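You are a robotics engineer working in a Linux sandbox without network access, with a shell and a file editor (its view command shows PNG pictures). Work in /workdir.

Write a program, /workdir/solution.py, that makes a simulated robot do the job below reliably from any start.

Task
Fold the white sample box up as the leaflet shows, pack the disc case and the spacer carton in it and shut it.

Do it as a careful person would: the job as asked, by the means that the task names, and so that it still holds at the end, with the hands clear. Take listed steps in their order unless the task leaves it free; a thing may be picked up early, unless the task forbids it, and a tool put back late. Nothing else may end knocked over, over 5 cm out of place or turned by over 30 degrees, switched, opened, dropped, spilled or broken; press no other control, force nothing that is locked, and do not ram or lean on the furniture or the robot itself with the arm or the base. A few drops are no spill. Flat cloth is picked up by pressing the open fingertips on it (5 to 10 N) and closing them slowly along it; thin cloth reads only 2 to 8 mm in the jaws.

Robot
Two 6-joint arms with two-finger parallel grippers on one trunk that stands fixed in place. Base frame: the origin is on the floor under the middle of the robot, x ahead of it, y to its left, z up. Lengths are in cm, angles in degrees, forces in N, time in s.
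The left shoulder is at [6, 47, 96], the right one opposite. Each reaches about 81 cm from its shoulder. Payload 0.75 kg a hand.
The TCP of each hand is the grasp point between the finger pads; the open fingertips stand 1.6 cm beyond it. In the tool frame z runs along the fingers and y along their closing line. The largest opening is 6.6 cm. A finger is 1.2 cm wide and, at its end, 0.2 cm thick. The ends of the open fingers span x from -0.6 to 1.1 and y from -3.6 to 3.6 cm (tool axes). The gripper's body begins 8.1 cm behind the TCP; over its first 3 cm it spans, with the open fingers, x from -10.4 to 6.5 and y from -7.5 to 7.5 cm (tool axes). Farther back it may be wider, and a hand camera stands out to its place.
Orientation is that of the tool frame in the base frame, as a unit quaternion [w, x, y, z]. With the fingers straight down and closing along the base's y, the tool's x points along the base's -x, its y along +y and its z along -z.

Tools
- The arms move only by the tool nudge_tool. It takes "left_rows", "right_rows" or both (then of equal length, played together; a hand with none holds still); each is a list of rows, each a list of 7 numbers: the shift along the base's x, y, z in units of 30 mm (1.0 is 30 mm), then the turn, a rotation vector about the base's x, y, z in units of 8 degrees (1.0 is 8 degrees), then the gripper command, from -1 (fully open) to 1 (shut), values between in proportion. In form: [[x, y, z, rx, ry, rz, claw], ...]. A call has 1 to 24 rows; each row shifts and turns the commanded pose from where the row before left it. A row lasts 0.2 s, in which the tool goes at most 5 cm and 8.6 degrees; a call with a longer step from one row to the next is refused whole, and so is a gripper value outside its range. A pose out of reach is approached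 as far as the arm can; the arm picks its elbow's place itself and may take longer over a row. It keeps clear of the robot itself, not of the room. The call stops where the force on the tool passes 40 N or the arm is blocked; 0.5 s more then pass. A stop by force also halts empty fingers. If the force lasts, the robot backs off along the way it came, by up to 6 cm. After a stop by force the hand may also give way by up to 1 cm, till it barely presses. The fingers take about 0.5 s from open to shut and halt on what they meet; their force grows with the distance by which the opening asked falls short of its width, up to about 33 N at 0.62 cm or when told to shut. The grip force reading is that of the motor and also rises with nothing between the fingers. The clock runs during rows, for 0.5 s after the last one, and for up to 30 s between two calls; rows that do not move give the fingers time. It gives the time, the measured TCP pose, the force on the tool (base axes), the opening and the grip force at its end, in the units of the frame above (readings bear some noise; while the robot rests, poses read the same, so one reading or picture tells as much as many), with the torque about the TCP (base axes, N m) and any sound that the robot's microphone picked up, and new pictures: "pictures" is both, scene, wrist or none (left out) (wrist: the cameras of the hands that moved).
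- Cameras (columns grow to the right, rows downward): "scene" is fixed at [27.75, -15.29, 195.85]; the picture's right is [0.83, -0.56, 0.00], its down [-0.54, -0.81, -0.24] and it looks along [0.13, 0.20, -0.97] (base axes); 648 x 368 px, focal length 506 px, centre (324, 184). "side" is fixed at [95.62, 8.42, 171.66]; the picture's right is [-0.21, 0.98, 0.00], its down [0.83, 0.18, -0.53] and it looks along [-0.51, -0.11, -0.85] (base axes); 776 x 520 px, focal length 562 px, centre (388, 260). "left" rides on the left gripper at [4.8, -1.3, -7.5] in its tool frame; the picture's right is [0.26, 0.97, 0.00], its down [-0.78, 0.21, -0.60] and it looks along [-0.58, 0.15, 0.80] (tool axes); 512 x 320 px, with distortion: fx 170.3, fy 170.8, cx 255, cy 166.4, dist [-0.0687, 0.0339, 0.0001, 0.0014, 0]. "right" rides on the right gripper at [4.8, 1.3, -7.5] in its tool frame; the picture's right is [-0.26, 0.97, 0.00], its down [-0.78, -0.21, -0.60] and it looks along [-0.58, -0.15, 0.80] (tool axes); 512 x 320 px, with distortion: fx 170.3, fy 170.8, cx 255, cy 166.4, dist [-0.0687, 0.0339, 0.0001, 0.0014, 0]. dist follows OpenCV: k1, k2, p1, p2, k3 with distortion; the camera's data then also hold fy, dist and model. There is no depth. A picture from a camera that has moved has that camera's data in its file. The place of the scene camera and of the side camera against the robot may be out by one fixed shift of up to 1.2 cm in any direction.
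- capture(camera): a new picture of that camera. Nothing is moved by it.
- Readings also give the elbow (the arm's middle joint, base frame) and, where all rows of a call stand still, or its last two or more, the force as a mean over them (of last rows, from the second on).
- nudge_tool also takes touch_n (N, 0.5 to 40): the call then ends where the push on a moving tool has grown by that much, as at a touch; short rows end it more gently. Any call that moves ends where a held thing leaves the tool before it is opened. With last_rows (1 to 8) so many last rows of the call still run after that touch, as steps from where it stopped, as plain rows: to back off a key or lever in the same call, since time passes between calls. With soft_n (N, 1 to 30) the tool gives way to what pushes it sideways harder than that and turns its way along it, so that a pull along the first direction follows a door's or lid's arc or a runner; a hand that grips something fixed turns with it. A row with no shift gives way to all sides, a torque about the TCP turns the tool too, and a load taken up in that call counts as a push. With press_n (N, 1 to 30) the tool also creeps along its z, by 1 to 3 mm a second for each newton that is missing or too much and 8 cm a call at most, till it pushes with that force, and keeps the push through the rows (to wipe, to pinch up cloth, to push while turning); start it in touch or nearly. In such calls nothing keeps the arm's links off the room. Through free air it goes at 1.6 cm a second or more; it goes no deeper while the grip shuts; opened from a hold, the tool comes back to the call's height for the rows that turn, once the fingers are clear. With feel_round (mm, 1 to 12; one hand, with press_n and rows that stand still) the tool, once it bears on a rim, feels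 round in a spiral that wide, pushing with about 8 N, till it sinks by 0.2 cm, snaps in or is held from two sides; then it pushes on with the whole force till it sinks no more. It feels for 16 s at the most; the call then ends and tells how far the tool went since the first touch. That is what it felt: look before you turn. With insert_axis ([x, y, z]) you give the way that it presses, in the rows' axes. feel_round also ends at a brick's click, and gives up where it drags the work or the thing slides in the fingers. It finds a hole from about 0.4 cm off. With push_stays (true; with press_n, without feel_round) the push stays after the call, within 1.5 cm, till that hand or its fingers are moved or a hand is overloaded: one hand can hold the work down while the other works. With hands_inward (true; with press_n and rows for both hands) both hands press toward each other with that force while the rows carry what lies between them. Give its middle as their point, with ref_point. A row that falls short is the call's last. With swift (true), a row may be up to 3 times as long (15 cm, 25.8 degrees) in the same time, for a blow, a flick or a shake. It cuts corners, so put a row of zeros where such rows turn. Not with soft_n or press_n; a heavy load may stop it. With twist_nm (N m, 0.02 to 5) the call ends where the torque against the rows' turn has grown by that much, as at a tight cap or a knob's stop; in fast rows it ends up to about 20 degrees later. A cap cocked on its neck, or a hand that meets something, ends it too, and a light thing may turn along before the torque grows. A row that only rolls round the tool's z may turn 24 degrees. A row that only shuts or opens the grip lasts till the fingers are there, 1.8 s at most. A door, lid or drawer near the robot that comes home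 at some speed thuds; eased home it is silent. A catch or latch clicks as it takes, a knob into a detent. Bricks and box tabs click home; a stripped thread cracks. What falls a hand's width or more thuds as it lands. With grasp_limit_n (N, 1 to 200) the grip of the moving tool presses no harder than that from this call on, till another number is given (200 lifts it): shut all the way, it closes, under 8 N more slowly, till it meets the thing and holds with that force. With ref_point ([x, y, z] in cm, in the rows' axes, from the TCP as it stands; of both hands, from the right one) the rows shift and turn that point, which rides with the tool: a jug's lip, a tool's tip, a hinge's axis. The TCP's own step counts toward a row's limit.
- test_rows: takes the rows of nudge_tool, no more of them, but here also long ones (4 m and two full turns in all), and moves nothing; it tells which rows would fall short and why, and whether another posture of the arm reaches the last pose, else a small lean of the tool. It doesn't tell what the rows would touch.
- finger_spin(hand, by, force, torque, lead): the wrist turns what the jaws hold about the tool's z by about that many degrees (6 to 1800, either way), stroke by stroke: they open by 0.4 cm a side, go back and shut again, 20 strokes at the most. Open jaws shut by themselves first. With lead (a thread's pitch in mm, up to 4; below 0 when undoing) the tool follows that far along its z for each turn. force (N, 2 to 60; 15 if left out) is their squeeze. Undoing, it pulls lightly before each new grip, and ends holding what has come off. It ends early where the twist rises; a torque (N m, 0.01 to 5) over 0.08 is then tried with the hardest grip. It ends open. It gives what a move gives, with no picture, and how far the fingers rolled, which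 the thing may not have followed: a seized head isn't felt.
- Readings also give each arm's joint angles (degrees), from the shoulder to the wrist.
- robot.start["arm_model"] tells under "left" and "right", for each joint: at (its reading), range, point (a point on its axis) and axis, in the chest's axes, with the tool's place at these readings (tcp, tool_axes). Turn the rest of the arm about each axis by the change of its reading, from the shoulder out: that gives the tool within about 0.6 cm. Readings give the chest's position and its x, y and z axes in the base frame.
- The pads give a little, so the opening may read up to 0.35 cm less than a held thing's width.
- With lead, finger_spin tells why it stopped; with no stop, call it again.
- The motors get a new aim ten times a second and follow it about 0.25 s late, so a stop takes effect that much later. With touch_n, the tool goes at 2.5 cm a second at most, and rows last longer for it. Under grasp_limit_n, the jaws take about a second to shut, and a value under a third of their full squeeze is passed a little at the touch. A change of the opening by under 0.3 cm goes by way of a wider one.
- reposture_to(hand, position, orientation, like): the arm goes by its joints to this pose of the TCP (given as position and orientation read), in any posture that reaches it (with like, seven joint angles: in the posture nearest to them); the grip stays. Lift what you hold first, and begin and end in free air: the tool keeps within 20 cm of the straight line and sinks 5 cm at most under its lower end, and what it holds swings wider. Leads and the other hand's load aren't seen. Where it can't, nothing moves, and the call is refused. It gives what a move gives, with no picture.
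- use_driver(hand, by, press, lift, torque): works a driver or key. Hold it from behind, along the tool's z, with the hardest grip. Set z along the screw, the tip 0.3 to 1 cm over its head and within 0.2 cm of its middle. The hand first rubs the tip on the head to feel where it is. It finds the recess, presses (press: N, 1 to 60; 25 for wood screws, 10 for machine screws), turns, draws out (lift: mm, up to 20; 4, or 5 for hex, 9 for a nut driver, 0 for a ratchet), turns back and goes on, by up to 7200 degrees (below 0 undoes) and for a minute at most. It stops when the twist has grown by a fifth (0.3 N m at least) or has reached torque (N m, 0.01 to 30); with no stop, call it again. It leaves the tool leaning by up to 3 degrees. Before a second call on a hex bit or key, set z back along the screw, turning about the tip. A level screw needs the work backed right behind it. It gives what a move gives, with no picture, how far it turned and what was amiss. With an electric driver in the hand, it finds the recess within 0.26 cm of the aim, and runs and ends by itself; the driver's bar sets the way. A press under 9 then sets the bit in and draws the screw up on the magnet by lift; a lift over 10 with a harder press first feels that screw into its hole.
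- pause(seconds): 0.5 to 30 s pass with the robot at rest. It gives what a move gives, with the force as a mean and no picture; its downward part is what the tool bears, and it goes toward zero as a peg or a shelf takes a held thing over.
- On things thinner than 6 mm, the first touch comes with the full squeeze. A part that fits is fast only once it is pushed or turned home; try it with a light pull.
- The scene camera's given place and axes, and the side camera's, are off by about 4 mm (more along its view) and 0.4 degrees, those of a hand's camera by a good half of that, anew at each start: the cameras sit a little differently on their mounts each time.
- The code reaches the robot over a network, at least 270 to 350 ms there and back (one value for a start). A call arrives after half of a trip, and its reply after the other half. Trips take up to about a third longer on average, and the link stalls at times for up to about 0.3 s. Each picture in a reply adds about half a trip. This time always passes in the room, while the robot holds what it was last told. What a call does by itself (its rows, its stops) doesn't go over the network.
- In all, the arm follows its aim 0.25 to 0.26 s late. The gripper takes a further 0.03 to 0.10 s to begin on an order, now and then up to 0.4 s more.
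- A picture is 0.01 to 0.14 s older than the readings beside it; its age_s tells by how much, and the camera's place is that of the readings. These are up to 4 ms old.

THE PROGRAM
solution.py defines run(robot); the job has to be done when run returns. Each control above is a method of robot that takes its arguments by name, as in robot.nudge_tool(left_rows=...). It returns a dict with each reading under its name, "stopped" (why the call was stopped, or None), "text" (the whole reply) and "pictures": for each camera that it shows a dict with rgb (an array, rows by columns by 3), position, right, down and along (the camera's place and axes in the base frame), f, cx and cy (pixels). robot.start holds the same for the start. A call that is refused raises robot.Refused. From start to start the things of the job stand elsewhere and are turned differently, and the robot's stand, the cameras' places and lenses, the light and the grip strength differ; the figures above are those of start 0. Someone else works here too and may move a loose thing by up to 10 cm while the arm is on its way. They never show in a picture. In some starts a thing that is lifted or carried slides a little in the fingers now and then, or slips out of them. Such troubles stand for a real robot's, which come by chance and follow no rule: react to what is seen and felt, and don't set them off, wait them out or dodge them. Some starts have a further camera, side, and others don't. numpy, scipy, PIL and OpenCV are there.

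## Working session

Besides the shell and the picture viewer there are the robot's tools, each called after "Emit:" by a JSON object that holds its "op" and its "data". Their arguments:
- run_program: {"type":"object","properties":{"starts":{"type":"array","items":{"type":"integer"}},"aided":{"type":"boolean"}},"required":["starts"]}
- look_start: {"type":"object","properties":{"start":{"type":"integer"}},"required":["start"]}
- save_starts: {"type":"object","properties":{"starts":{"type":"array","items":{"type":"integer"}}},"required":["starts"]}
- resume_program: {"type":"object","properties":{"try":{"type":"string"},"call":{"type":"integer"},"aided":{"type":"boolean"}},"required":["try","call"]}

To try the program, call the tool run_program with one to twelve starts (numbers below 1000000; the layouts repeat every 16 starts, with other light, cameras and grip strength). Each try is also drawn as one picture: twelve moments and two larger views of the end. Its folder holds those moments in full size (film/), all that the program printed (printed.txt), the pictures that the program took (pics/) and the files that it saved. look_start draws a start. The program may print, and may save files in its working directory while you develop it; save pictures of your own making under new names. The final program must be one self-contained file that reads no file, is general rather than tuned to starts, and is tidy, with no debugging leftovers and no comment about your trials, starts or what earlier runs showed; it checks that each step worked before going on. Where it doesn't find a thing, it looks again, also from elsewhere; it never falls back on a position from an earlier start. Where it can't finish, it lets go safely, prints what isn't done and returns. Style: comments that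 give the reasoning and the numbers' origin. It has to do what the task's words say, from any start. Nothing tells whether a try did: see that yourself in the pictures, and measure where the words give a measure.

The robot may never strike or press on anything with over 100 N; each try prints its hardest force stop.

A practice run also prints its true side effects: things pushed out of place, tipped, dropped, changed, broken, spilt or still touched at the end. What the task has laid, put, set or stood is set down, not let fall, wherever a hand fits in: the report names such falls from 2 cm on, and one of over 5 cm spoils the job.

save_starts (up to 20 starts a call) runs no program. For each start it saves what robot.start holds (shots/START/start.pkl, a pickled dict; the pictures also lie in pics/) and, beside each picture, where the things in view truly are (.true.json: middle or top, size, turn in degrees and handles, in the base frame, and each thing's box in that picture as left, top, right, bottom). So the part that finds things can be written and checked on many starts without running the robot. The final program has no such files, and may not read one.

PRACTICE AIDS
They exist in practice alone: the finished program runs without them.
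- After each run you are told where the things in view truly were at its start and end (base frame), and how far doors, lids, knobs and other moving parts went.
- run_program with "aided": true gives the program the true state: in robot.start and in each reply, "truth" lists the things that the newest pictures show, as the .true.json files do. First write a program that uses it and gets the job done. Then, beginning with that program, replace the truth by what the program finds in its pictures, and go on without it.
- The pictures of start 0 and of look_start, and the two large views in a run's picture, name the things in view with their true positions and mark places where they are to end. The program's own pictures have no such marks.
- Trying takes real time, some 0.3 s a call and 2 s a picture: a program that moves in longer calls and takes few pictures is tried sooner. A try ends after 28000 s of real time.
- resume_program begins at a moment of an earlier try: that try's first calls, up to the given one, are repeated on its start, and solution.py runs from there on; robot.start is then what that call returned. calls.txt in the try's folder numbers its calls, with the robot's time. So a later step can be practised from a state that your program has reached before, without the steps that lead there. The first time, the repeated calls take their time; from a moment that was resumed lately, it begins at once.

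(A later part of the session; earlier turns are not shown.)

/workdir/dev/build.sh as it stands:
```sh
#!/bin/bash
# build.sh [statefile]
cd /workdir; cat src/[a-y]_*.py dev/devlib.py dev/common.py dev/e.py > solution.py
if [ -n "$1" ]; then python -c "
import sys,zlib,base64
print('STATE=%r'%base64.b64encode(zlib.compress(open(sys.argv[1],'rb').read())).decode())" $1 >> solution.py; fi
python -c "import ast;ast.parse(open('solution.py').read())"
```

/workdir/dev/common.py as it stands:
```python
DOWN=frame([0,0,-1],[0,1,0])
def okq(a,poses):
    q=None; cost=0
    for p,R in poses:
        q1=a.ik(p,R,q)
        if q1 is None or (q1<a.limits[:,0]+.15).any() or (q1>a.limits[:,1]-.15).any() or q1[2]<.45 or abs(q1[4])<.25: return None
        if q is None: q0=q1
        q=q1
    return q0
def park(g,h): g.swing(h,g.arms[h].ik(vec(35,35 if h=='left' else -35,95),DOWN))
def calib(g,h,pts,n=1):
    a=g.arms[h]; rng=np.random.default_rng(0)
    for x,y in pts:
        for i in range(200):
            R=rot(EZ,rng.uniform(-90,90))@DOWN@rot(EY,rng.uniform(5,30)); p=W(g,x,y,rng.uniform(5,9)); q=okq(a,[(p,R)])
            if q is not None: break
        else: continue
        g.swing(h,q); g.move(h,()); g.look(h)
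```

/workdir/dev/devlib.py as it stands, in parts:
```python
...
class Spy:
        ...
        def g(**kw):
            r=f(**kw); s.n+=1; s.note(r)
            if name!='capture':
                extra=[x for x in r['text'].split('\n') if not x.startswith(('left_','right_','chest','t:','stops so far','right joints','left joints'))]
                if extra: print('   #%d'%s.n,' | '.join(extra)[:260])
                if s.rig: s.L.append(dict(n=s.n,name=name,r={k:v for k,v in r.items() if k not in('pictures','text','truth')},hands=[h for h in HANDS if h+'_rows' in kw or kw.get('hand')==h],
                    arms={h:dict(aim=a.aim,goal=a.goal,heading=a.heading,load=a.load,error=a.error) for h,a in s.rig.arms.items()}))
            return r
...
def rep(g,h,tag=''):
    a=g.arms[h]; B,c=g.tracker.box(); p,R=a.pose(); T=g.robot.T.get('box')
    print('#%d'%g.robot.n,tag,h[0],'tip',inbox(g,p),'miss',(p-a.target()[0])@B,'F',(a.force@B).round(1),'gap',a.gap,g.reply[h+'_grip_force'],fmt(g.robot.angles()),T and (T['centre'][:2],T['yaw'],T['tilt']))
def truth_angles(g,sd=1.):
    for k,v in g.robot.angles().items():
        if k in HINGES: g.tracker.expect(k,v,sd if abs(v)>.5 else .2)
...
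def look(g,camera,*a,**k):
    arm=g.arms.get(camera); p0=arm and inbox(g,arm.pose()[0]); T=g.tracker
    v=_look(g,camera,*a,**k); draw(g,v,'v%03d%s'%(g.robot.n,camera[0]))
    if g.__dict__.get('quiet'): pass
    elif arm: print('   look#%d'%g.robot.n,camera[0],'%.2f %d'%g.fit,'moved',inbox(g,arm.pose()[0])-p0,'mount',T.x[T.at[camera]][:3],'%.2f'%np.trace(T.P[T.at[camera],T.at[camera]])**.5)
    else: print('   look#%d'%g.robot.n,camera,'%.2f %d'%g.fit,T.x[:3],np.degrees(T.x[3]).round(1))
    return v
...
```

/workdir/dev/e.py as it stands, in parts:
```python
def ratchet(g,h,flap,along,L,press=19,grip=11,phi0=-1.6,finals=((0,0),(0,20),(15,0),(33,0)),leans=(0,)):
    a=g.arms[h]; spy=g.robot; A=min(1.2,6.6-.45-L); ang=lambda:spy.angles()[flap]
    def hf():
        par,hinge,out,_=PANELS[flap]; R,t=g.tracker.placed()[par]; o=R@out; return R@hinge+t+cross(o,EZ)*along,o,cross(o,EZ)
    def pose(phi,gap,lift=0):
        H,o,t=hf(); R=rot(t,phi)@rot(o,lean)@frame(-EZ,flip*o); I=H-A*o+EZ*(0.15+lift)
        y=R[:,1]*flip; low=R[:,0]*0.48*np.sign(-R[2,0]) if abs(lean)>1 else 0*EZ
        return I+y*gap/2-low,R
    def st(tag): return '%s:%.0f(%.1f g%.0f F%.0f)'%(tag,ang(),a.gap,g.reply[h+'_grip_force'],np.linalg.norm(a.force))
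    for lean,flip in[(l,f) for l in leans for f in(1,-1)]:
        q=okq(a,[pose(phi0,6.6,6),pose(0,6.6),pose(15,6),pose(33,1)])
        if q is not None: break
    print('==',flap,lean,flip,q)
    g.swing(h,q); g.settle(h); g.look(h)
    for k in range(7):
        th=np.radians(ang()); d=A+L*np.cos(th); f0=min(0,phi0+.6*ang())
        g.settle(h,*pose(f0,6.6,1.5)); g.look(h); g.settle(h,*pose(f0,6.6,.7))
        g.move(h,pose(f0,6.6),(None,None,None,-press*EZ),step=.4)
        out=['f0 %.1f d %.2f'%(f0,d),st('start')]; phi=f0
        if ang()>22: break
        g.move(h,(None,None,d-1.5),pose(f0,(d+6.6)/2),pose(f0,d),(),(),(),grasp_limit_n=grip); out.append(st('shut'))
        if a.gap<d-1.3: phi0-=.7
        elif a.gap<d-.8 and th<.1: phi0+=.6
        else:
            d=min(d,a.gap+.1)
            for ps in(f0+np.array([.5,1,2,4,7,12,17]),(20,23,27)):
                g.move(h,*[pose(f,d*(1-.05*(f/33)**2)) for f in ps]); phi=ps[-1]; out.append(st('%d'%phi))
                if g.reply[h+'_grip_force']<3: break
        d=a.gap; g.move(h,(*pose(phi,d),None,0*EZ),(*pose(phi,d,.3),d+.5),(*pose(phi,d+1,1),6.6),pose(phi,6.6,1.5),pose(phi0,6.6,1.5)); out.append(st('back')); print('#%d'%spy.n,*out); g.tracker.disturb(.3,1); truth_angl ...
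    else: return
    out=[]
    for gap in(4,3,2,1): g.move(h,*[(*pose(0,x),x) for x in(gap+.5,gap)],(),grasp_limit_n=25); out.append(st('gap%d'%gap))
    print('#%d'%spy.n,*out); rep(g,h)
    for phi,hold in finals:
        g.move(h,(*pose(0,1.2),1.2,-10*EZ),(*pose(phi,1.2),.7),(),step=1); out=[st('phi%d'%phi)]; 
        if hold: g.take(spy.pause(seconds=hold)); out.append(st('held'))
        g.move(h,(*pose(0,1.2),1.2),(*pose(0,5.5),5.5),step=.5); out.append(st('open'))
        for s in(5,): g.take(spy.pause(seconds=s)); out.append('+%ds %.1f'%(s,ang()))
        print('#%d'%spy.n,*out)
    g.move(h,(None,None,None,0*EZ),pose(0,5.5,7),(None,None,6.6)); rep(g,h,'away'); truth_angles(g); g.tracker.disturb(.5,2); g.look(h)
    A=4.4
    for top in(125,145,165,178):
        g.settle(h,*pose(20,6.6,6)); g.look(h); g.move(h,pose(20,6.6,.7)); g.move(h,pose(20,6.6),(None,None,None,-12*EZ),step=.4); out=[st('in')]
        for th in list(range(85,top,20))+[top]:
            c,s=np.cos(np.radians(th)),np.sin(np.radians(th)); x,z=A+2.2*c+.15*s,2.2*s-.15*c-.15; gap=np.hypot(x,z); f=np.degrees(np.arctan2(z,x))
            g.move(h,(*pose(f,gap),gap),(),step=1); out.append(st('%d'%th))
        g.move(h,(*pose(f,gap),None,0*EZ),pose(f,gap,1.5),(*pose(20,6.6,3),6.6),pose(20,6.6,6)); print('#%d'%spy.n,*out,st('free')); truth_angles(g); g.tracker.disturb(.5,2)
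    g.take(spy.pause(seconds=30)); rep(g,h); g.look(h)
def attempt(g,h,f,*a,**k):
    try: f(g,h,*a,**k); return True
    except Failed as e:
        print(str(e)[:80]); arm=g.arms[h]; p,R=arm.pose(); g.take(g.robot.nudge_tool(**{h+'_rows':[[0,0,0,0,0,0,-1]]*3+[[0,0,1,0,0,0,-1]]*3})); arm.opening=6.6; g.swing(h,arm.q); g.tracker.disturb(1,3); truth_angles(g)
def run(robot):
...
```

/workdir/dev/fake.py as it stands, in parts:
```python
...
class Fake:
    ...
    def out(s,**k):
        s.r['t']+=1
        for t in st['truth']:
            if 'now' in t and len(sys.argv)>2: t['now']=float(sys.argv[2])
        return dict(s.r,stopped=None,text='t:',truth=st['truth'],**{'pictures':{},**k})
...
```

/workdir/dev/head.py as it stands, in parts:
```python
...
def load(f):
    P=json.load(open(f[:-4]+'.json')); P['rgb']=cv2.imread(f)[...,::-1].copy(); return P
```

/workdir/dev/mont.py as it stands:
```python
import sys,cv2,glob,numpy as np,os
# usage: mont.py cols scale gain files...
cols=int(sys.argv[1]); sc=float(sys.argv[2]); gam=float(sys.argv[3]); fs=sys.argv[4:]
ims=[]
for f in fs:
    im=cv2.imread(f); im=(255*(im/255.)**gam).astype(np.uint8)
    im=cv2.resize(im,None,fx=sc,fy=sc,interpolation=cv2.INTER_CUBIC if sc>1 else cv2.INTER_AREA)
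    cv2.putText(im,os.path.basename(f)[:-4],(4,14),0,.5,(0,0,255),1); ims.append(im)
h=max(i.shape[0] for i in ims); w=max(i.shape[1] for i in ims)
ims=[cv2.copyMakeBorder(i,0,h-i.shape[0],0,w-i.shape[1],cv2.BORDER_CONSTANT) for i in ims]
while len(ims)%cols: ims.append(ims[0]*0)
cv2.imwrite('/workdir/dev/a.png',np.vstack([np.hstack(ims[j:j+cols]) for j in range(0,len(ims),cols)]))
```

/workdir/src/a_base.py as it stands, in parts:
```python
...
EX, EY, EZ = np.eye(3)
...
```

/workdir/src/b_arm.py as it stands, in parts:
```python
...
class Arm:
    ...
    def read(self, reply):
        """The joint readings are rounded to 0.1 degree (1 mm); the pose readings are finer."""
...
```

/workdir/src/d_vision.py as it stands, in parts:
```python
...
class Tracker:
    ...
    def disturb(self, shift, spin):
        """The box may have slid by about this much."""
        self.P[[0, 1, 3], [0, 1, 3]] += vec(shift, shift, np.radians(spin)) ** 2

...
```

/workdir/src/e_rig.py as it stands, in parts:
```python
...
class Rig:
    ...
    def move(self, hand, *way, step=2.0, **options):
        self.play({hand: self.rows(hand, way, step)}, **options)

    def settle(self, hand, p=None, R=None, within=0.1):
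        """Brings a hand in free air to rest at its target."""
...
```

Emit:
{"op": "run_program", "data": {"starts": [13], "aided": true}}

```text
start 13: the program ran to its end; ended at 295 s after 121 calls; force stops 0; side effects: none; picture: runs/025_start13/film.png
truly, at the start (base frame, cm): white sample box middle [47.1, 4.7, 74.1], turned 3.0 degrees; disc case middle [39.6, -33.0, 75.1], turned -32.0 degrees; white sample box inside top [47.1, 4.9, 74.3], turned 3.0 degrees; spacer carton middle [52.2, -33.0, 75.1], turned 98.0 degrees; white sample box left side middle [35.4, 4.2, 74.1], turned to 0.0 degrees (shut 90.0, open 0.0); white sample box left back ear middle [34.9, 15.8, 74.1], turned to 0.0 degrees (shut 90.0, open 0.0); white sample box left front ear middle [36.0, -7.6, 74.1], turned to -0.0 degrees (shut 90.0, open 0.0); white sample box back wall middle [46.6, 16.4, 74.1], turned to -0.0 degrees (shut 90.0, open 0.0); white sample box front wall middle [47.7, -7.0, 74.1], turned to -0.0 degrees (shut 90.0, open 0.0); white sample box inner wall middle [47.9, -12.7, 74.1], turned to -0.0 degrees (shut 90.0, open 0.0); white sample box wall top middle [47.8, -9.9, 74.1], turned to -0.0 degrees (shut 90.0, open 0.0); white sample box left lid wing middle [35.4, 27.5, 74.1], turned to 0.0 degrees (shut 90.0, open 0.0); white sample box right side middle [58.8, 5.2, 74.1], turned to 0.0 degrees (shut 90.0, open 0.0); white sample box lid middle [46.1, 27.6, 74.1], turned to 0.0 degrees (shut 90.0, open 0.0); white sample box right back ear middle [58.3, 16.9, 74.1], turned to 0.0 degrees (shut 90.0, open 0.0); white sample box right front ear middle [59.3, -6.5, 74.1], turned to -0.0 degrees (shut 90.0, open 0.0)
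truly, at the end (base frame, cm): white sample box middle [48.3, 4.3, 74.2], turned 2.0 degrees; disc case middle [39.6, -33.0, 75.1], turned -32.0 degrees; white sample box inside top [48.3, 4.5, 74.3], turned 2.0 degrees; spacer carton middle [52.2, -33.0, 75.1], turned 98.0 degrees; white sample box left lid wing middle [37.4, 27.2, 75.6], turned to 48.1 degrees (shut 90.0, open 0.0); white sample box lid middle [47.5, 27.2, 74.1], turned to 0.0 degrees (shut 90.0, open 0.0); white sample box lid flap middle [47.1, 38.0, 74.2], turned to 0.6 degrees (shut 90.0, open 0.0); white sample box left back ear middle [36.2, 15.6, 74.2], turned to 0.1 degrees (shut 90.0, open 0.0); white sample box back wall middle [47.9, 16.0, 74.2], turned to -0.0 degrees (shut 90.0, open 0.0); white sample box right lid wing middle [58.1, 28.0, 74.2], turned to 0.6 degrees (shut 90.0, open 0.0); white sample box right back ear middle [59.6, 16.4, 74.2], turned to 0.1 degrees (shut 90.0, open 0.0); white sample box left side middle [36.6, 3.9, 74.2], turned to 0.2 degrees (shut 90.0, open 0.0); white sample box right side middle [60.0, 4.7, 74.2], turned to 0.2 degrees (shut 90.0, open 0.0); white sample box inner wall middle [48.9, -13.1, 74.2], turned to -0.0 degrees (shut 90.0, open 0.0); white sample box left front ear middle [37.0, -7.8, 74.2], turned to 0.1 degrees (shut 90.0, open 0.0); white sample box wall top middle [48.8, -10.3, 74.2], turned to 0.0 degrees (shut 90.0, open 0.0)
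truly, parts that move: white sample box left side turns from 90 (shut) to 0 (open) degrees: 0 at the start, 0 to 0.2 on the way, 0.2 at the end; white sample box left back ear turns from 90 (shut) to 0 (open) degrees: 0 at the start, 0 to 0.2 on the way, 0.1 at the end; white sample box left front ear turns from 90 (shut) to 0 (open) degrees: -0 at the start, -0 to 0.1 on the way, 0.1 at the end; white sample box back wall turns from 90 (shut) to 0 (open) degrees: -0 at the start, -0.6 to -0 on the way, -0 at the end; white sample box front wall turns from 90 (shut) to 0 (open) degrees: -0 at the start, -0 to -0 on the way, 0 at the end; white sample box inner wall turns from 90 (shut) to 0 (open) degrees: -0 at the start, -0 to -0 on the way, -0 at the end; white sample box wall top turns from 90 (shut) to 0 (open) degrees: -0 at the start, -0 to -0 on the way, 0 at the end; white sample box left lid wing turns from 90 (shut) to 0 (open) degrees: 0 at the start, 0 to 109.3 on the way, 48.1 at the end
== left wing 0 1 [ 0.59  0.27  2.1  -0.02  0.75  2.22]
#29 f0 -1.6 d 5.52 start:0(6.6 g0 F26) shut:1(5.4 g8 F25) 15:22(5.3 g9 F23) 27:37(5.1 g9 F21) back:14(6.6 g0 F3)
#38 f0 0.0 d 5.40 start:14(6.6 g0 F20) shut:15(5.2 g9 F22) 17:36(5.0 g9 F25) 27:49(4.8 g9 F26) back:22(6.6 g0 F4)
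#47 f0 0.0 d 5.21 start:22(6.6 g0 F19) shut:24(5.0 g9 F26) 17:45(4.7 g9 F22) 27:58(4.5 g9 F23) back:27(6.6 g0 F2)
#57 gap4:31(4.5 g14 F29) gap3:54(3.0 g3 F28) gap2:69(2.0 g1 F28) gap1:82(1.0 g0 F25)
#57  l tip [-8.6  22.94  0.32] miss [-0.62 -0.06  0.06] F [-6.2  1.8 24.6] gap 1.04 0.0 LW=82 ([47.4, 4.5], 2.0, 0)
#60 phi0:81(0.8 g2 F13) open:44(5.6 g1 F7) +5s 44.1
#64 phi0:61(2.0 g0 F17) held:77(0.8 g3 F9) open:44(5.5 g1 F7) +5s 44.2
#67 phi15:92(0.7 g2 F10) open:49(5.6 g2 F8) +5s 49.1
#71 phi33:109(0.7 g2 F12) open:59(5.5 g2 F11) +5s 58.6
#72 away l tip [-10.24  23.09   7.26] miss [-0.01  0.09  0.  ] F [-1.3  0.8 -0.7] gap 6.56 0.1 LW=58 ([48.3, 4.4], 1.0, 0)
#85 in:50(6.4 g0 F14) 85:50(5.0 g0 F18) 105:50(4.2 g0 F18) 125:50(3.5 g0 F20) free:50(6.6 g0 F3)
#97 in:48(6.4 g0 F15) 85:48(4.9 g0 F20) 105:48(4.2 g0 F19) 125:48(3.4 g0 F21) 145:48(2.8 g0 F20) free:48(6.6 g0 F2)
#109 in:48(6.4 g0 F15) 85:48(5.0 g0 F17) 105:48(4.2 g0 F20) 125:48(3.5 g0 F18) 145:48(2.8 g0 F17) 165:48(2.7 g0 F23) free:48(6.6 g0 F1)
#119 in:48(6.5 g0 F13) 85:48(5.0 g0 F18) 105:48(4.2 g0 F20) 125:48(3.4 g0 F19) 145:48(2.8 g0 F18) 165:48(2.6 g0 F25) 178:48(2.1 g0 F16) free:48(6.6 g0 F1)
#120  l tip [-7.24 23.07  7.51] miss [0.14 0.07 0.08] F [0.3 0.2 1.2] gap 6.6 0.1 LW=48 ([48.3, 4.3], 2.0, 0)
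```

```bash
cd /workdir; python - <<'E'
s=open('dev/e.py').read()
s=s.replace("finals=((0,0),(0,20),(15,0),(33,0))","finals=((33,0),)").replace("A=4.4","A=3.3").replace("in(125,145,165,178)","in(125,145,165,175)").replace("g.settle(h,*pose(20,6.6,6)); g.look(h); g.move(h,pose(20,6.6,.7)); g.move(h,pose(20,6.6),","A=min(4.4,5.8-L*np.cos(np.radians(ang()))); g.settle(h,*pose(10,6.6,6)); g.look(h); g.move(h,pose(10,6.6,.7)); g.move(h,pose(10,6.6),").replace("(*pose(20,6.6,3),6.6),pose(20,6.6,6)","pose(f,gap,3),(*pose(10,gap,6),),(None,None,6.6)")
open('dev/e.py','w').write(s)
E
dev/build.sh;  python dev/fake.py 13 30 | cut -c1-150 | tail -2
```

```text
FAKE: out of reach left [0.41 1.13 0.66 0.7  2.46 2.34]
FAKE: out of reach left [0.41 1.09 0.64 0.75 2.5  2.4 ]
```

Emit:
{"op": "run_program", "data": {"starts": [13], "aided": true}}

```text
start 13: the program ran to its end; ended at 296 s after 140 calls; force stops 1, the hardest at 40 N; side effects: none; picture: runs/026_start13/film.png
truly, at the start (base frame, cm): white sample box middle [47.1, 4.7, 74.1], turned 3.0 degrees; disc case middle [39.6, -33.0, 75.1], turned -32.0 degrees; white sample box inside top [47.1, 4.9, 74.3], turned 3.0 degrees; spacer carton middle [52.2, -33.0, 75.1], turned 98.0 degrees; white sample box left side middle [35.4, 4.2, 74.1], turned to 0.0 degrees (shut 90.0, open 0.0); white sample box left back ear middle [34.9, 15.8, 74.1], turned to 0.0 degrees (shut 90.0, open 0.0); white sample box left front ear middle [36.0, -7.6, 74.1], turned to -0.0 degrees (shut 90.0, open 0.0); white sample box back wall middle [46.6, 16.4, 74.1], turned to -0.0 degrees (shut 90.0, open 0.0); white sample box front wall middle [47.7, -7.0, 74.1], turned to -0.0 degrees (shut 90.0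, open 0.0); white sample box inner wall middle [47.9, -12.7, 74.1], turned to -0.0 degrees (shut 90.0, open 0.0); white sample box wall top middle [47.8, -9.9, 74.1], turned to -0.0 degrees (shut 90.0, open 0.0); white sample box left lid wing middle [35.4, 27.5, 74.1], turned to 0.0 degrees (shut 90.0, open 0.0); white sample box right side middle [58.8, 5.2, 74.1], turned to 0.0 degrees (shut 90.0, open 0.0); white sample box lid middle [46.1, 27.6, 74.1], turned to 0.0 degrees (shut 90.0, open 0.0); white sample box right back ear middle [58.3, 16.9, 74.1], turned to 0.0 degrees (shut 90.0, open 0.0); white sample box right front ear middle [59.3, -6.5, 74.1], turned to -0.0 degrees (shut 90.0, open 0.0)
truly, at the end (base frame, cm): white sample box middle [50.6, 4.0, 74.2], turned -6.0 degrees; disc case middle [39.6, -33.0, 75.1], turned -32.0 degrees; white sample box inside top [50.6, 4.2, 74.3], turned -6.0 degrees; spacer carton middle [52.2, -33.0, 75.1], turned 98.0 degrees; white sample box left lid wing middle [43.8, 28.2, 76.0], turned to 66.9 degrees (shut 90.0, open 0.0); white sample box lid middle [53.2, 26.8, 74.1], turned to 0.0 degrees (shut 90.0, open 0.0); white sample box left back ear middle [40.3, 16.9, 74.2], turned to 0.1 degrees (shut 90.0, open 0.0); white sample box back wall middle [51.9, 15.7, 74.2], turned to -0.0 degrees (shut 90.0, open 0.0); white sample box lid flap middle [54.4, 37.5, 74.2], turned to 0.7 degrees (shut 90.0, open 0.0); white sample box right lid wing middle [63.8, 25.9, 74.2], turned to 0.5 degrees (shut 90.0, open 0.0); white sample box left side middle [38.9, 5.3, 74.2], turned to 0.2 degrees (shut 90.0, open 0.0); white sample box right back ear middle [63.5, 14.3, 74.2], turned to 0.1 degrees (shut 90.0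, open 0.0); white sample box right side middle [62.2, 2.7, 74.2], turned to 0.2 degrees (shut 90.0, open 0.0); white sample box inner wall middle [48.6, -13.3, 74.2], turned to 0.0 degrees (shut 90.0, open 0.0); white sample box left front ear middle [37.6, -6.3, 74.2], turned to 0.1 degrees (shut 90.0, open 0.0); white sample box front wall middle [49.2, -7.6, 74.1], turned to 0.0 degrees (shut 90.0, open 0.0)
truly, parts that move: white sample box left side turns from 90 (shut) to 0 (open) degrees: 0 at the start, 0 to 0.2 on the way, 0.2 at the end; white sample box left back ear turns from 90 (shut) to 0 (open) degrees: 0 at the start, 0 to 0.1 on the way, 0.1 at the end; white sample box left front ear turns from 90 (shut) to 0 (open) degrees: -0 at the start, -0 to 0.1 on the way, 0.1 at the end; white sample box back wall turns from 90 (shut) to 0 (open) degrees: -0 at the start, -0.6 to -0 on the way, -0 at the end; white sample box front wall turns from 90 (shut) to 0 (open) degrees: -0 at the start, -0 to -0 on the way, 0 at the end; white sample box inner wall turns from 90 (shut) to 0 (open) degrees: -0 at the start, -0 to 0.1 on the way, 0 at the end; white sample box wall top turns from 90 (shut) to 0 (open) degrees: -0 at the start, -0 to 0.1 on the way, 0.1 at the end; white sample box left lid wing turns from 90 (shut) to 0 (open) degrees: 0 at the start, 0 to 121.3 on the way, 66.9 at the end
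== left wing 0 1 [ 0.59  0.27  2.1  -0.02  0.75  2.22]
#27 f0 -1.6 d 5.52 start:0(6.6 g0 F20) shut:1(5.4 g9 F23) 15:0(4.2 g0 F17) back:0(6.6 g0 F1)
#35 f0 -1.4 d 5.52 start:0(6.6 g0 F19) shut:1(5.3 g8 F22) 15:0(4.1 g0 F15) back:0(6.6 g0 F3)
#47 f0 -1.4 d 5.52 start:0(6.6 g0 F25) shut:2(5.4 g10 F25) 15:23(5.3 g9 F21) 27:37(5.2 g9 F22) back:14(6.6 g0 F2)
#59 f0 0.0 d 5.40 start:14(6.6 g0 F22) shut:15(5.3 g9 F22) 17:37(5.1 g9 F22) 27:49(4.9 g9 F22) back:21(6.6 g0 F1)
#70 f0 0.0 d 5.22 start:21(6.6 g0 F18) shut:23(4.9 g9 F25) 17:44(4.6 g9 F24) 27:57(4.4 g9 F23) back:26(6.6 g0 F2)
   #76 stopped in row 4 (left hand): the force on the tool passed its limit at 40 N (the readings are from after the stop); the commanded pose is now the measured one
the arm was stopped: stopped in row 4 (left hand): the force on the tool passed 
== left wing 0 1 [ 0.58  0.29  2.07 -0.02  0.76  2.2 ]
#92 gap4:34(4.4 g10 F23) gap3:52(3.1 g2 F24) gap2:67(2.0 g1 F23) gap1:81(1.0 g0 F26)
#92  l tip [-8.6  22.98  0.33] miss [-0.62 -0.02  0.05] F [-6.2  2.3 25.3] gap 1.04 0.0 LW=81 ([48.0, 4.3], 2.0, 0)
#96 phi33:116(0.7 g0 F14) open:62(5.5 g2 F7) +5s 62.0
#97 away l tip [-10.09  22.94   7.27] miss [ 0.14 -0.06 -0.02] F [-0.1 -1.  -0.8] gap 6.6 0.0 LW=62 ([48.4, 4.2], 1.0, 0)
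#107 in:62(6.4 g0 F20) 85:97(4.5 g0 F14) 105:111(3.7 g0 F21) 125:121(3.0 g0 F20) free:67(6.6 g0 F1)
#117 in:67(6.5 g0 F16) 85:68(4.7 g0 F16) 105:81(4.0 g0 F17) 125:91(3.2 g0 F19) 145:97(2.6 g0 F18) free:67(6.6 g0 F2)
#127 in:67(6.4 g0 F18) 85:67(4.7 g0 F20) 105:67(4.0 g0 F19) 125:71(3.3 g0 F19) 145:80(2.5 g0 F17) 165:78(1.9 g0 F17) free:67(6.6 g0 F1)
#138 in:60(6.4 g0 F17) 85:60(4.8 g0 F10) 105:60(4.0 g0 F18) 125:69(3.2 g0 F21) 145:80(2.5 g0 F19) 165:79(2.0 g0 F15) 175:72(1.8 g0 F19) free:67(6.6 g0 F1)
#139  l tip [-5.3  23.    6.66] miss [0.22 0.   0.17] F [ 0.2 -0.9 -0.3] gap 6.6 0.0 LW=67 ([50.6, 4.0], -6.0, 0)
```

```bash
cd /workdir; ls runs/026*/v*.jpg | tail -6; python dev/mont.py 2 .6 .8 $(ls runs/026*/v*.jpg | tail -6 | head -4)
```

```text
runs/026_start13/v098l.jpg
runs/026_start13/v101l.jpg
runs/026_start13/v110l.jpg
runs/026_start13/v119l.jpg
runs/026_start13/v129l.jpg
runs/026_start13/v140l.jpg
```

View /workdir/dev/a.png

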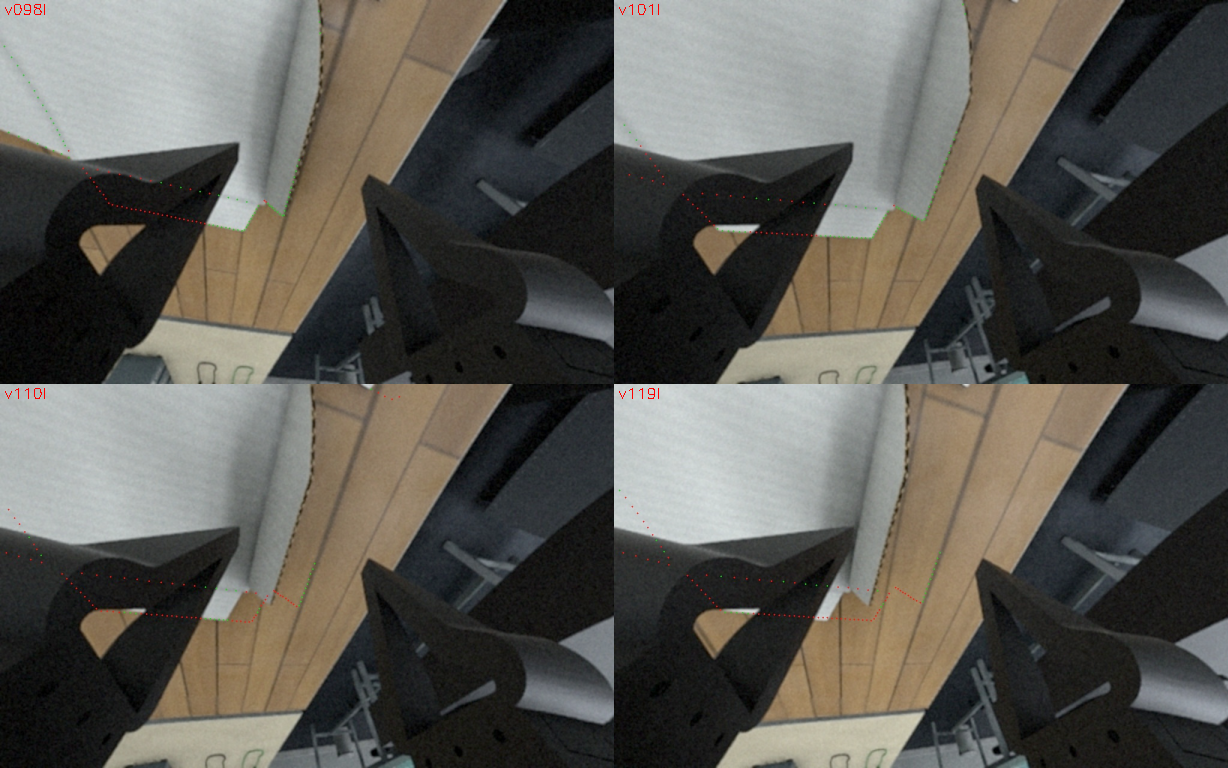

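```bash
cd /workdir; python - <<'E'
s=open('dev/e.py').read()
s=s.replace("print('#%d'%spy.n,*out,st('free')); truth_angles(g); g.tracker.disturb(.5,2)","print('#%d'%spy.n,*out,st('free')); truth_angles(g); g.tracker.disturb(3,8); g.quiet=0; g.look('scene'); rep(g,h)")
s=s.replace("in(125,145,165,175)","in(145,165,175)").replace("g.move(h,(*pose(f,gap),gap),(),step=1); out.append(st('%d'%th))","g.move(h,(*pose(f,gap),gap),(),step=.5); out.append(st('%d'%th))").replace("(None,None,None,-12*EZ),step=.4); out=[st('in')]","(None,None,None,-14*EZ),step=.4); out=[st('in')]").replace("range(85,top,20)","range(70,top,15)")
s=s.replace("x,z=A+2.2*c+.15*s,2.2*s-.15*c-.15","r=min(2.2,A*.65); x,z=A+r*c+.15*s,r*s-.15*c-.15").replace("phi0=-1.6","phi0=-2.0").replace("phi0+.6*ang()","phi0+.6*max(0,ang()-1)").replace("for gap in(4,3,2,1): g.move(h,*[(*pose(0,x),x) for x in(gap+.5,gap)],(),grasp_limit_n=25)","for gap in(5.5,4,3,2,1): g.move(h,*[(*pose(0,x),x,-14*EZ) for x in(gap+1,gap+.5,gap)],(),grasp_limit_n=12)")
open('dev/e.py','w').write(s)
E
dev/build.sh;  python dev/fake.py 13 30 | cut -c1-150 | tail -2
```

```text
#75  l tip [-6.94 17.97 16.42] miss [ 0.04  0.02 -0.06] F [-0.4  0.2 -0.2] gap 6.6 0.0 LS=30 LBE=30 LFE=30 back=30 front=30 inner=30 top=30 LW=30 RS=3
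   look#76 l 1.00 100 moved [0. 0. 0.] mount [0. 0. 0.] 0.43
```

Emit:
{"op": "run_program", "data": {"starts": [13], "aided": true}}

```text
start 13: the program ran to its end; ended at 179 s after 98 calls; force stops 3, the hardest at 42 N; side effects: none; picture: runs/027_start13/film.png
truly, at the start (base frame, cm): white sample box middle [47.1, 4.7, 74.1], turned 3.0 degrees; disc case middle [39.6, -33.0, 75.1], turned -32.0 degrees; white sample box inside top [47.1, 4.9, 74.3], turned 3.0 degrees; spacer carton middle [52.2, -33.0, 75.1], turned 98.0 degrees; white sample box left side middle [35.4, 4.2, 74.1], turned to 0.0 degrees (shut 90.0, open 0.0); white sample box left back ear middle [34.9, 15.8, 74.1], turned to 0.0 degrees (shut 90.0, open 0.0); white sample box left front ear middle [36.0, -7.6, 74.1], turned to -0.0 degrees (shut 90.0, open 0.0); white sample box back wall middle [46.6, 16.4, 74.1], turned to -0.0 degrees (shut 90.0, open 0.0); white sample box front wall middle [47.7, -7.0, 74.1], turned to -0.0 degrees (shut 90.0, open 0.0); white sample box inner wall middle [47.9, -12.7, 74.1], turned to -0.0 degrees (shut 90.0, open 0.0); white sample box wall top middle [47.8, -9.9, 74.1], turned to -0.0 degrees (shut 90.0, open 0.0); white sample box left lid wing middle [35.4, 27.5, 74.1], turned to 0.0 degrees (shut 90.0, open 0.0); white sample box right side middle [58.8, 5.2, 74.1], turned to 0.0 degrees (shut 90.0, open 0.0); white sample box lid middle [46.1, 27.6, 74.1], turned to 0.0 degrees (shut 90.0, open 0.0); white sample box right back ear middle [58.3, 16.9, 74.1], turned to 0.0 degrees (shut 90.0, open 0.0); white sample box right front ear middle [59.3, -6.5, 74.1], turned to -0.0 degrees (shut 90.0, open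 0.0)
truly, at the end (base frame, cm): white sample box middle [49.5, 3.7, 74.2], turned 1.0 degrees; disc case middle [39.6, -33.0, 75.1], turned -32.0 degrees; white sample box inside top [49.5, 3.9, 74.3], turned 1.0 degrees; spacer carton middle [52.2, -33.0, 75.1], turned 98.0 degrees; white sample box left lid wing middle [38.8, 26.8, 75.2], turned to 31.8 degrees (shut 90.0, open 0.0); white sample box lid middle [49.2, 26.6, 74.1], turned to 0.1 degrees (shut 90.0, open 0.0); white sample box left back ear middle [37.6, 15.2, 74.2], turned to 0.2 degrees (shut 90.0, open 0.0); white sample box lid flap middle [49.0, 37.4, 74.2], turned to 0.6 degrees (shut 90.0, open 0.0); white sample box back wall middle [49.3, 15.4, 74.2], turned to -0.1 degrees (shut 90.0, open 0.0); white sample box right lid wing middle [59.8, 27.1, 74.2], turned to 0.7 degrees (shut 90.0, open 0.0); white sample box left side middle [37.8, 3.5, 74.2], turned to 0.2 degrees (shut 90.0, open 0.0); white sample box right back ear middle [61.0, 15.5, 74.2], turned to 0.1 degrees (shut 90.0, open 0.0); white sample box right side middle [61.2, 3.9, 74.2], turned to 0.1 degrees (shut 90.0, open 0.0); white sample box inner wall middle [49.7, -13.8, 74.2], turned to 0.0 degrees (shut 90.0, open 0.0); white sample box left front ear middle [37.9, -8.2, 74.2], turned to 0.0 degrees (shut 90.0, open 0.0); white sample box wall top middle [49.7, -10.9, 74.2], turned to 0.0 degrees (shut 90.0, open 0.0)
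truly, parts that move: white sample box left side turns from 90 (shut) to 0 (open) degrees: 0 at the start, 0 to 0.2 on the way, 0.2 at the end; white sample box left back ear turns from 90 (shut) to 0 (open) degrees: 0 at the start, 0 to 0.2 on the way, 0.2 at the end; white sample box left front ear turns from 90 (shut) to 0 (open) degrees: -0 at the start, -0 to -0 on the way, 0 at the end; white sample box back wall turns from 90 (shut) to 0 (open) degrees: -0 at the start, -0.2 to -0 on the way, -0.1 at the end; white sample box front wall turns from 90 (shut) to 0 (open) degrees: -0 at the start, -0 to -0 on the way, -0 at the end; white sample box inner wall turns from 90 (shut) to 0 (open) degrees: -0 at the start, -0 to -0 on the way, 0 at the end; white sample box wall top turns from 90 (shut) to 0 (open) degrees: -0 at the start, -0 to -0 on the way, 0 at the end; white sample box left lid wing turns from 90 (shut) to 0 (open) degrees: 0 at the start, 0 to 67.6 on the way, 31.8 at the end
== left wing 0 1 [ 0.59  0.27  2.11 -0.03  0.74  2.23]
   #32 stopped in row 3 (left hand): the force on the tool passed its limit at 40 N (the readings are from after the stop); the commanded pose is now the measured one
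the arm was stopped: stopped in row 3 (left hand): the force on the tool passed 
== left wing 0 1 [ 0.59  0.27  2.11 -0.03  0.74  2.23]
#45 f0 0.0 d 5.50 start:5(6.5 g0 F23) shut:6(5.4 g9 F22) 17:27(5.2 g9 F20) 27:40(5.1 g10 F23) back:15(6.6 g0 F0)
#53 f0 0.0 d 5.36 start:15(6.5 g0 F24) shut:16(5.2 g9 F22) 17:38(5.0 g9 F21) 27:50(4.8 g9 F24) back:22(6.6 g0 F3)
   #64 stopped in row 5 (left hand): the force on the tool passed its limit at 42 N (the readings are from after the stop); the commanded pose is now the measured one
the arm was stopped: stopped in row 5 (left hand): the force on the tool passed 
== left wing 0 1 [ 0.59  0.29  2.08 -0.03  0.75  2.21]
#84 gap5:24(5.4 g0 F18) gap4:25(5.0 g10 F24) gap3:26(5.0 g13 F29) gap2:26(5.0 g12 F32) gap1:26(5.0 g12 F31)
#84  l tip [-9.19 22.72  0.4 ] miss [-1.21 -0.28  0.13] F [-15.6   4.5  26.2] gap 4.96 11.8 LW=26 ([48.8, 4.0], 2.0, 0)
#88 phi33:68(4.2 g9 F30) open:31(5.5 g1 F9) +5s 31.2
#89 away l tip [-10.08  23.04   7.31] miss [0.15 0.04 0.04] F [-0.3  0.   0. ] gap 6.6 0.0 LW=31 ([49.1, 3.9], 1.0, 0)
   #96 stopped in row 6 (left hand): the force on the tool passed its limit at 42 N (the readings are from after the stop); the commanded pose is now the measured one
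the arm was stopped: stopped in row 6 (left hand): the force on the tool passed
```

```bash
cd /workdir; python - <<'E'
s=open('dev/e.py').read()
s=s.replace("press=19,grip=11","press=14,grip=7.5").replace("if ang()>22: break","if ang()>26: break").replace("-14*EZ","-10*EZ").replace("grasp_limit_n=12)","grasp_limit_n=8)")
s=s.replace("    for k in range(7):\n","    for k in range(0 if ang()>55 else 9):\n").replace("    else: return\n    out=[]\n    for gap in(5.5,4,3,2,1):","    out=[]\n    for gap in(() if ang()>55 else(5.5,4,3,2,1)):").replace("for phi,hold in finals:","for phi,hold in(() if ang()>55 and a.gap>5 else finals):")
s=s.replace("    g.move(h,(None,None,None,0*EZ),pose(0,5.5,7),(None,None,6.6)); rep(g,h,'away'); truth_angles(g); g.tracker.disturb(.5,2); g.look(h)","    g.move(h,(None,None,None,0*EZ),pose(0,5.5,7),(None,None,6.6)); rep(g,h,'away'); truth_angles(g); g.tracker.disturb(2,5); g.look('scene'); g.look(h)")
s=s.replace("g.tracker.disturb(1,3); truth_angles(g)","g.tracker.disturb(2,5); truth_angles(g); g.look('scene')")
open('dev/e.py','w').write(s)
E
dev/build.sh;  python dev/fake.py 13 30 | cut -c1-150 | tail -2
```

```text
#76  l tip [-6.94 17.97 16.42] miss [ 0.04  0.02 -0.06] F [-0.4  0.2 -0.2] gap 6.6 0.0 LS=30 LBE=30 LFE=30 back=30 front=30 inner=30 top=30 LW=30 RS=3
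   look#77 l 1.00 100 moved [0. 0. 0.] mount [0. 0. 0.] 0.43
```

Emit:
{"op": "run_program", "data": {"starts": [13], "aided": true}}

```text
start 13: the program ran to its end; ended at 365 s after 172 calls; force stops 1, the hardest at 40 N; side effects: none; picture: runs/028_start13/film.png
truly, at the start (base frame, cm): white sample box middle [47.1, 4.7, 74.1], turned 3.0 degrees; disc case middle [39.6, -33.0, 75.1], turned -32.0 degrees; white sample box inside top [47.1, 4.9, 74.3], turned 3.0 degrees; spacer carton middle [52.2, -33.0, 75.1], turned 98.0 degrees; white sample box left side middle [35.4, 4.2, 74.1], turned to 0.0 degrees (shut 90.0, open 0.0); white sample box left back ear middle [34.9, 15.8, 74.1], turned to 0.0 degrees (shut 90.0, open 0.0); white sample box left front ear middle [36.0, -7.6, 74.1], turned to -0.0 degrees (shut 90.0, open 0.0); white sample box back wall middle [46.6, 16.4, 74.1], turned to -0.0 degrees (shut 90.0, open 0.0); white sample box front wall middle [47.7, -7.0, 74.1], turned to -0.0 degrees (shut 90.0, open 0.0); white sample box inner wall middle [47.9, -12.7, 74.1], turned to -0.0 degrees (shut 90.0, open 0.0); white sample box wall top middle [47.8, -9.9, 74.1], turned to -0.0 degrees (shut 90.0, open 0.0); white sample box left lid wing middle [35.4, 27.5, 74.1], turned to 0.0 degrees (shut 90.0, open 0.0); white sample box right side middle [58.8, 5.2, 74.1], turned to 0.0 degrees (shut 90.0, open 0.0); white sample box lid middle [46.1, 27.6, 74.1], turned to 0.0 degrees (shut 90.0, open 0.0); white sample box right back ear middle [58.3, 16.9, 74.1], turned to 0.0 degrees (shut 90.0, open 0.0); white sample box right front ear middle [59.3, -6.5, 74.1], turned to -0.0 degrees (shut 90.0, open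 0.0)
truly, at the end (base frame, cm): white sample box middle [50.4, 2.9, 74.1], turned -10.0 degrees; disc case middle [39.6, -33.0, 75.1], turned -32.0 degrees; white sample box inside top [50.4, 3.1, 74.3], turned -10.0 degrees; spacer carton middle [52.2, -33.0, 75.1], turned 98.0 degrees; white sample box left lid wing middle [46.1, 27.3, 76.1], turned to 95.1 degrees (shut 90.0, open 0.0); white sample box lid middle [54.5, 25.5, 74.1], turned to -0.0 degrees (shut 90.0, open 0.0); white sample box lid flap middle [56.4, 36.1, 74.2], turned to 0.6 degrees (shut 90.0, open 0.0); white sample box left back ear middle [40.9, 16.5, 74.2], turned to 0.2 degrees (shut 90.0, open 0.0); white sample box back wall middle [52.5, 14.5, 74.1], turned to 0.0 degrees (shut 90.0, open 0.0); white sample box right lid wing middle [65.0, 23.9, 74.2], turned to 0.5 degrees (shut 90.0, open 0.0); white sample box right back ear middle [64.0, 12.3, 74.2], turned to 0.2 degrees (shut 90.0, open 0.0); white sample box left side middle [38.9, 5.0, 74.2], turned to 0.3 degrees (shut 90.0, open 0.0); white sample box right side middle [61.9, 0.9, 74.2], turned to 0.4 degrees (shut 90.0, open 0.0); white sample box inner wall middle [47.3, -14.2, 74.2], turned to 0.0 degrees (shut 90.0, open 0.0); white sample box wall top middle [47.8, -11.4, 74.2], turned to 0.0 degrees (shut 90.0, open 0.0); white sample box left front ear middle [36.8, -6.5, 74.2], turned to 0.1 degrees (shut 90.0, open 0.0)
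truly, parts that move: white sample box left side turns from 90 (shut) to 0 (open) degrees: 0 at the start, 0 to 0.4 on the way, 0.3 at the end; white sample box left back ear turns from 90 (shut) to 0 (open) degrees: 0 at the start, 0 to 0.2 on the way, 0.2 at the end; white sample box left front ear turns from 90 (shut) to 0 (open) degrees: -0 at the start, -0 to 0.2 on the way, 0.1 at the end; white sample box back wall turns from 90 (shut) to 0 (open) degrees: -0 at the start, -0.3 to -0 on the way, 0 at the end; white sample box front wall turns from 90 (shut) to 0 (open) degrees: -0 at the start, -0 to -0 on the way, 0 at the end; white sample box inner wall turns from 90 (shut) to 0 (open) degrees: -0 at the start, -0 to -0 on the way, 0 at the end; white sample box wall top turns from 90 (shut) to 0 (open) degrees: -0 at the start, -0 to -0 on the way, 0 at the end; white sample box left lid wing turns from 90 (shut) to 0 (open) degrees: 0 at the start, 0 to 164.7 on the way, 95.1 at the end
ap5:27(5.5 g0 F10) gap4:28(4.8 g6 F21) gap3:29(4.8 g5 F24) gap2:31(4.7 g8 F23) gap1:31(4.7 g8 F24)
#83  l tip [-9.14 22.7   0.41] miss [-1.16 -0.3   0.14] F [-11.3   3.1  21.2] gap 4.72 8.0 LW=31 ([48.4, 3.9], 2.0, 0)
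#87 phi33:74(4.0 g5 F28) open:37(5.5 g1 F11) +5s 37.0
#88 away l tip [-10.14  22.93   7.4 ] miss [ 0.09 -0.07  0.13] F [ 1.4 -1.4  0. ] gap 6.56 0.2 LW=37 ([48.4, 4.0], 2.0, 0)
   #97 stopped in row 9 (left hand): the force on the tool passed its limit at 40 N (the readings are from after the stop); the commanded pose is now the measured one
the arm was stopped: stopped in row 9 (left hand): the force on the tool passed 
== left wing 0 1 [ 0.58  0.32  2.03 -0.03  0.76  2.19]
#118 gap5:37(5.4 g0 F17) gap4:44(4.1 g1 F14) gap3:62(3.0 g0 F18) gap2:75(2.0 g1 F15) gap1:84(1.4 g7 F16)
#118  l tip [-8.26 22.95  0.4 ] miss [-0.28 -0.05  0.12] F [-7.6  3.5 14.2] gap 1.4 6.8 LW=84 ([48.6, 3.9], 2.0, 0)
#122 phi33:124(0.9 g5 F15) open:66(5.5 g1 F9) +5s 65.5
#123 away l tip [-9.87 22.83  7.43] miss [ 0.36 -0.17  0.16] F [ 1.1 -1.2 -0.7] gap 6.6 0.1 LW=66 ([49.0, 3.8], 1.0, 0)
#138 in:66(6.5 g0 F17) 70:89(5.1 g0 F14) 85:96(4.7 g0 F10) 100:104(4.3 g0 F9) 115:113(3.7 g0 F13) 130:123(3.1 g0 F14) 145:136(2.6 g0 F13) free:74(6.6 g0 F2)
   look#139 scene 0.99 471 [50.19  3.63 73.86] -3.5
#139  l tip [-8.86 22.79  6.67] miss [-0.03  0.    0.15] F [-1.8  0.8  0.3] gap 6.6 0.1 LW=74 ([50.1, 3.4], -4.0, 0)
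   look#143 l 1.02 59 moved [-0.03  0.    0.02] mount [ 0.24 -0.2  -0.25] 0.06
#154 in:74(6.5 g0 F14) 70:87(5.5 g0 F16) 85:90(5.4 g0 F22) 100:98(5.0 g0 F21) 115:107(4.4 g0 F18) 130:120(3.5 g0 F10) 145:136(2.9 g0 F14) 160:150(2.5 g2 F13) 165:157(2.5 g0 F10) free:89(6.6 g0 F1)
   look#155 scene 0.98 438 [50.63  3.4  73.87] -6.7
#155  l tip [-7.2  22.87  6.6 ] miss [0.01 0.02 0.09] F [-1.   0.1  0.2] gap 6.56 0.1 LW=89 ([50.5, 3.2], -7.0, 0)
   look#158 l 1.00 83 moved [ 0.02  0.   -0.02] mount [ 0.24 -0.2  -0.25] 0.06
#169 in:89(6.4 g0 F13) 70:89(5.5 g0 F14) 85:96(5.1 g0 F10) 100:104(4.5 g0 F8) 115:113(4.0 g0 F10) 130:121(3.5 g0 F11) 145:136(2.9 g0 F12) 160:153(2.5 g0 F11) 175:165(2.5 g5 F9) free:95(6.6 g0 F3)
   look#170 scene 0.98 432 [50.49  3.19 73.87] -10.2
#170  l tip [-6.52 22.88  6.52] miss [0.13 0.01 0.04] F [ 3.3 -0.8  0.4] gap 6.6 0.1 LW=95 ([50.4, 2.9], -10.0, 0)
#171  l tip [-6.48 22.86  6.68] miss [ 0.17 -0.01  0.2 ] F [ 0.4 -0.   0.2] gap 6.6 0.0 LW=95 ([50.4, 2.9], -10.0, 0)
   look#172 l 0.97 94 moved [0.   0.   0.02] mount [ 0.24 -0.2  -0.25] 0.06
```

```bash
cd /workdir; cp dev/e.py dev/ratchet.py; python dev/mont.py 3 .66 .8 shots/{0,2,3,7,9,11,14,15,8}/pics/000_scene.png; python - <<'E'
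import json,os,pickle
for s in range(16):
    st=pickle.load(open(f'/workdir/shots/{s}/start.pkl','rb')); T={}
    for c in st['pictures']:
        for t in json.load(open(f'/workdir/shots/{s}/pics/000_{c}.true.json'))['things']: T[t['name']]=t
    print(s,'side' in st['pictures'],[(T[n]['centre'][:2],T[n]['yaw']) if n in T else None for n in('white sample box','leaflet','disc case','spacer carton')],[n for n in T if 'box' not in n and n not in('leaflet','disc case','spacer carton')])
E
```

```text
0 True [([33.7, 9.0], 36.0), ([51.7, 46.5], -38.0), ([61.1, -11.1], -116.0), ([65.5, 12.3], -20.0)] []
1 True [([37.0, 10.0], 51.0), None, ([58.3, -10.4], 51.0), ([68.9, -15.9], 115.0)] []
2 True [([38.5, 22.9], 52.0), ([61.9, 37.4], -58.0), ([60.9, -16.0], -143.0), ([50.0, -6.8], -16.0)] []
3 True [([39.3, 9.7], 65.0), ([42.1, 51.7], -33.0), ([58.9, -6.5], -101.0), ([66.6, 15.8], -91.0)] []
4 True [([34.3, 11.7], 44.0), ([47.5, 41.8], -54.0), ([64.8, 14.3], -39.0), ([52.7, -9.4], 98.0)] []
5 True [([38.2, -2.6], -1.0), None, ([33.4, -30.8], -81.0), ([51.9, -30.3], -156.0)] []
6 True [([32.9, 11.7], 30.0), None, ([50.7, -14.5], 130.0), ([61.1, -4.0], 173.0)] []
7 True [([37.6, 20.0], 59.0), ([50.7, 47.8], -47.0), ([53.0, -5.6], -59.0), ([61.5, 8.3], 128.0)] []
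8 True [([49.0, 3.7], 5.0), None, ([37.5, -34.0], 33.0), ([51.9, -29.3], 118.0)] []
9 True [([39.9, 0.0], -7.0), None, ([37.9, -31.0], -148.0), ([52.0, -32.1], -54.0)] []
10 True [([38.2, 12.2], 64.0), None, ([54.4, -17.8], 141.0), ([65.3, -11.7], -88.0)] []
11 True [([42.6, 0.6], -14.0), None, ([35.1, -26.1], -91.0), ([53.4, -31.3], 77.0)] []
12 True [([34.5, 3.1], -12.0), None, ([27.3, -31.9], -112.0), ([40.0, -34.6], 139.0)] []
13 True [([47.1, 4.7], 3.0), None, ([39.6, -33.0], -32.0), ([52.2, -33.0], 98.0)] []
14 True [([41.3, 2.4], 34.0), None, ([25.4, -27.9], -103.0), ([41.2, -35.6], -22.0)] []
15 True [([30.5, 13.5], 59.0), ([54.9, 40.6], -53.0), ([48.2, -5.1], -160.0), ([58.5, -9.1], -130.0)] []
```

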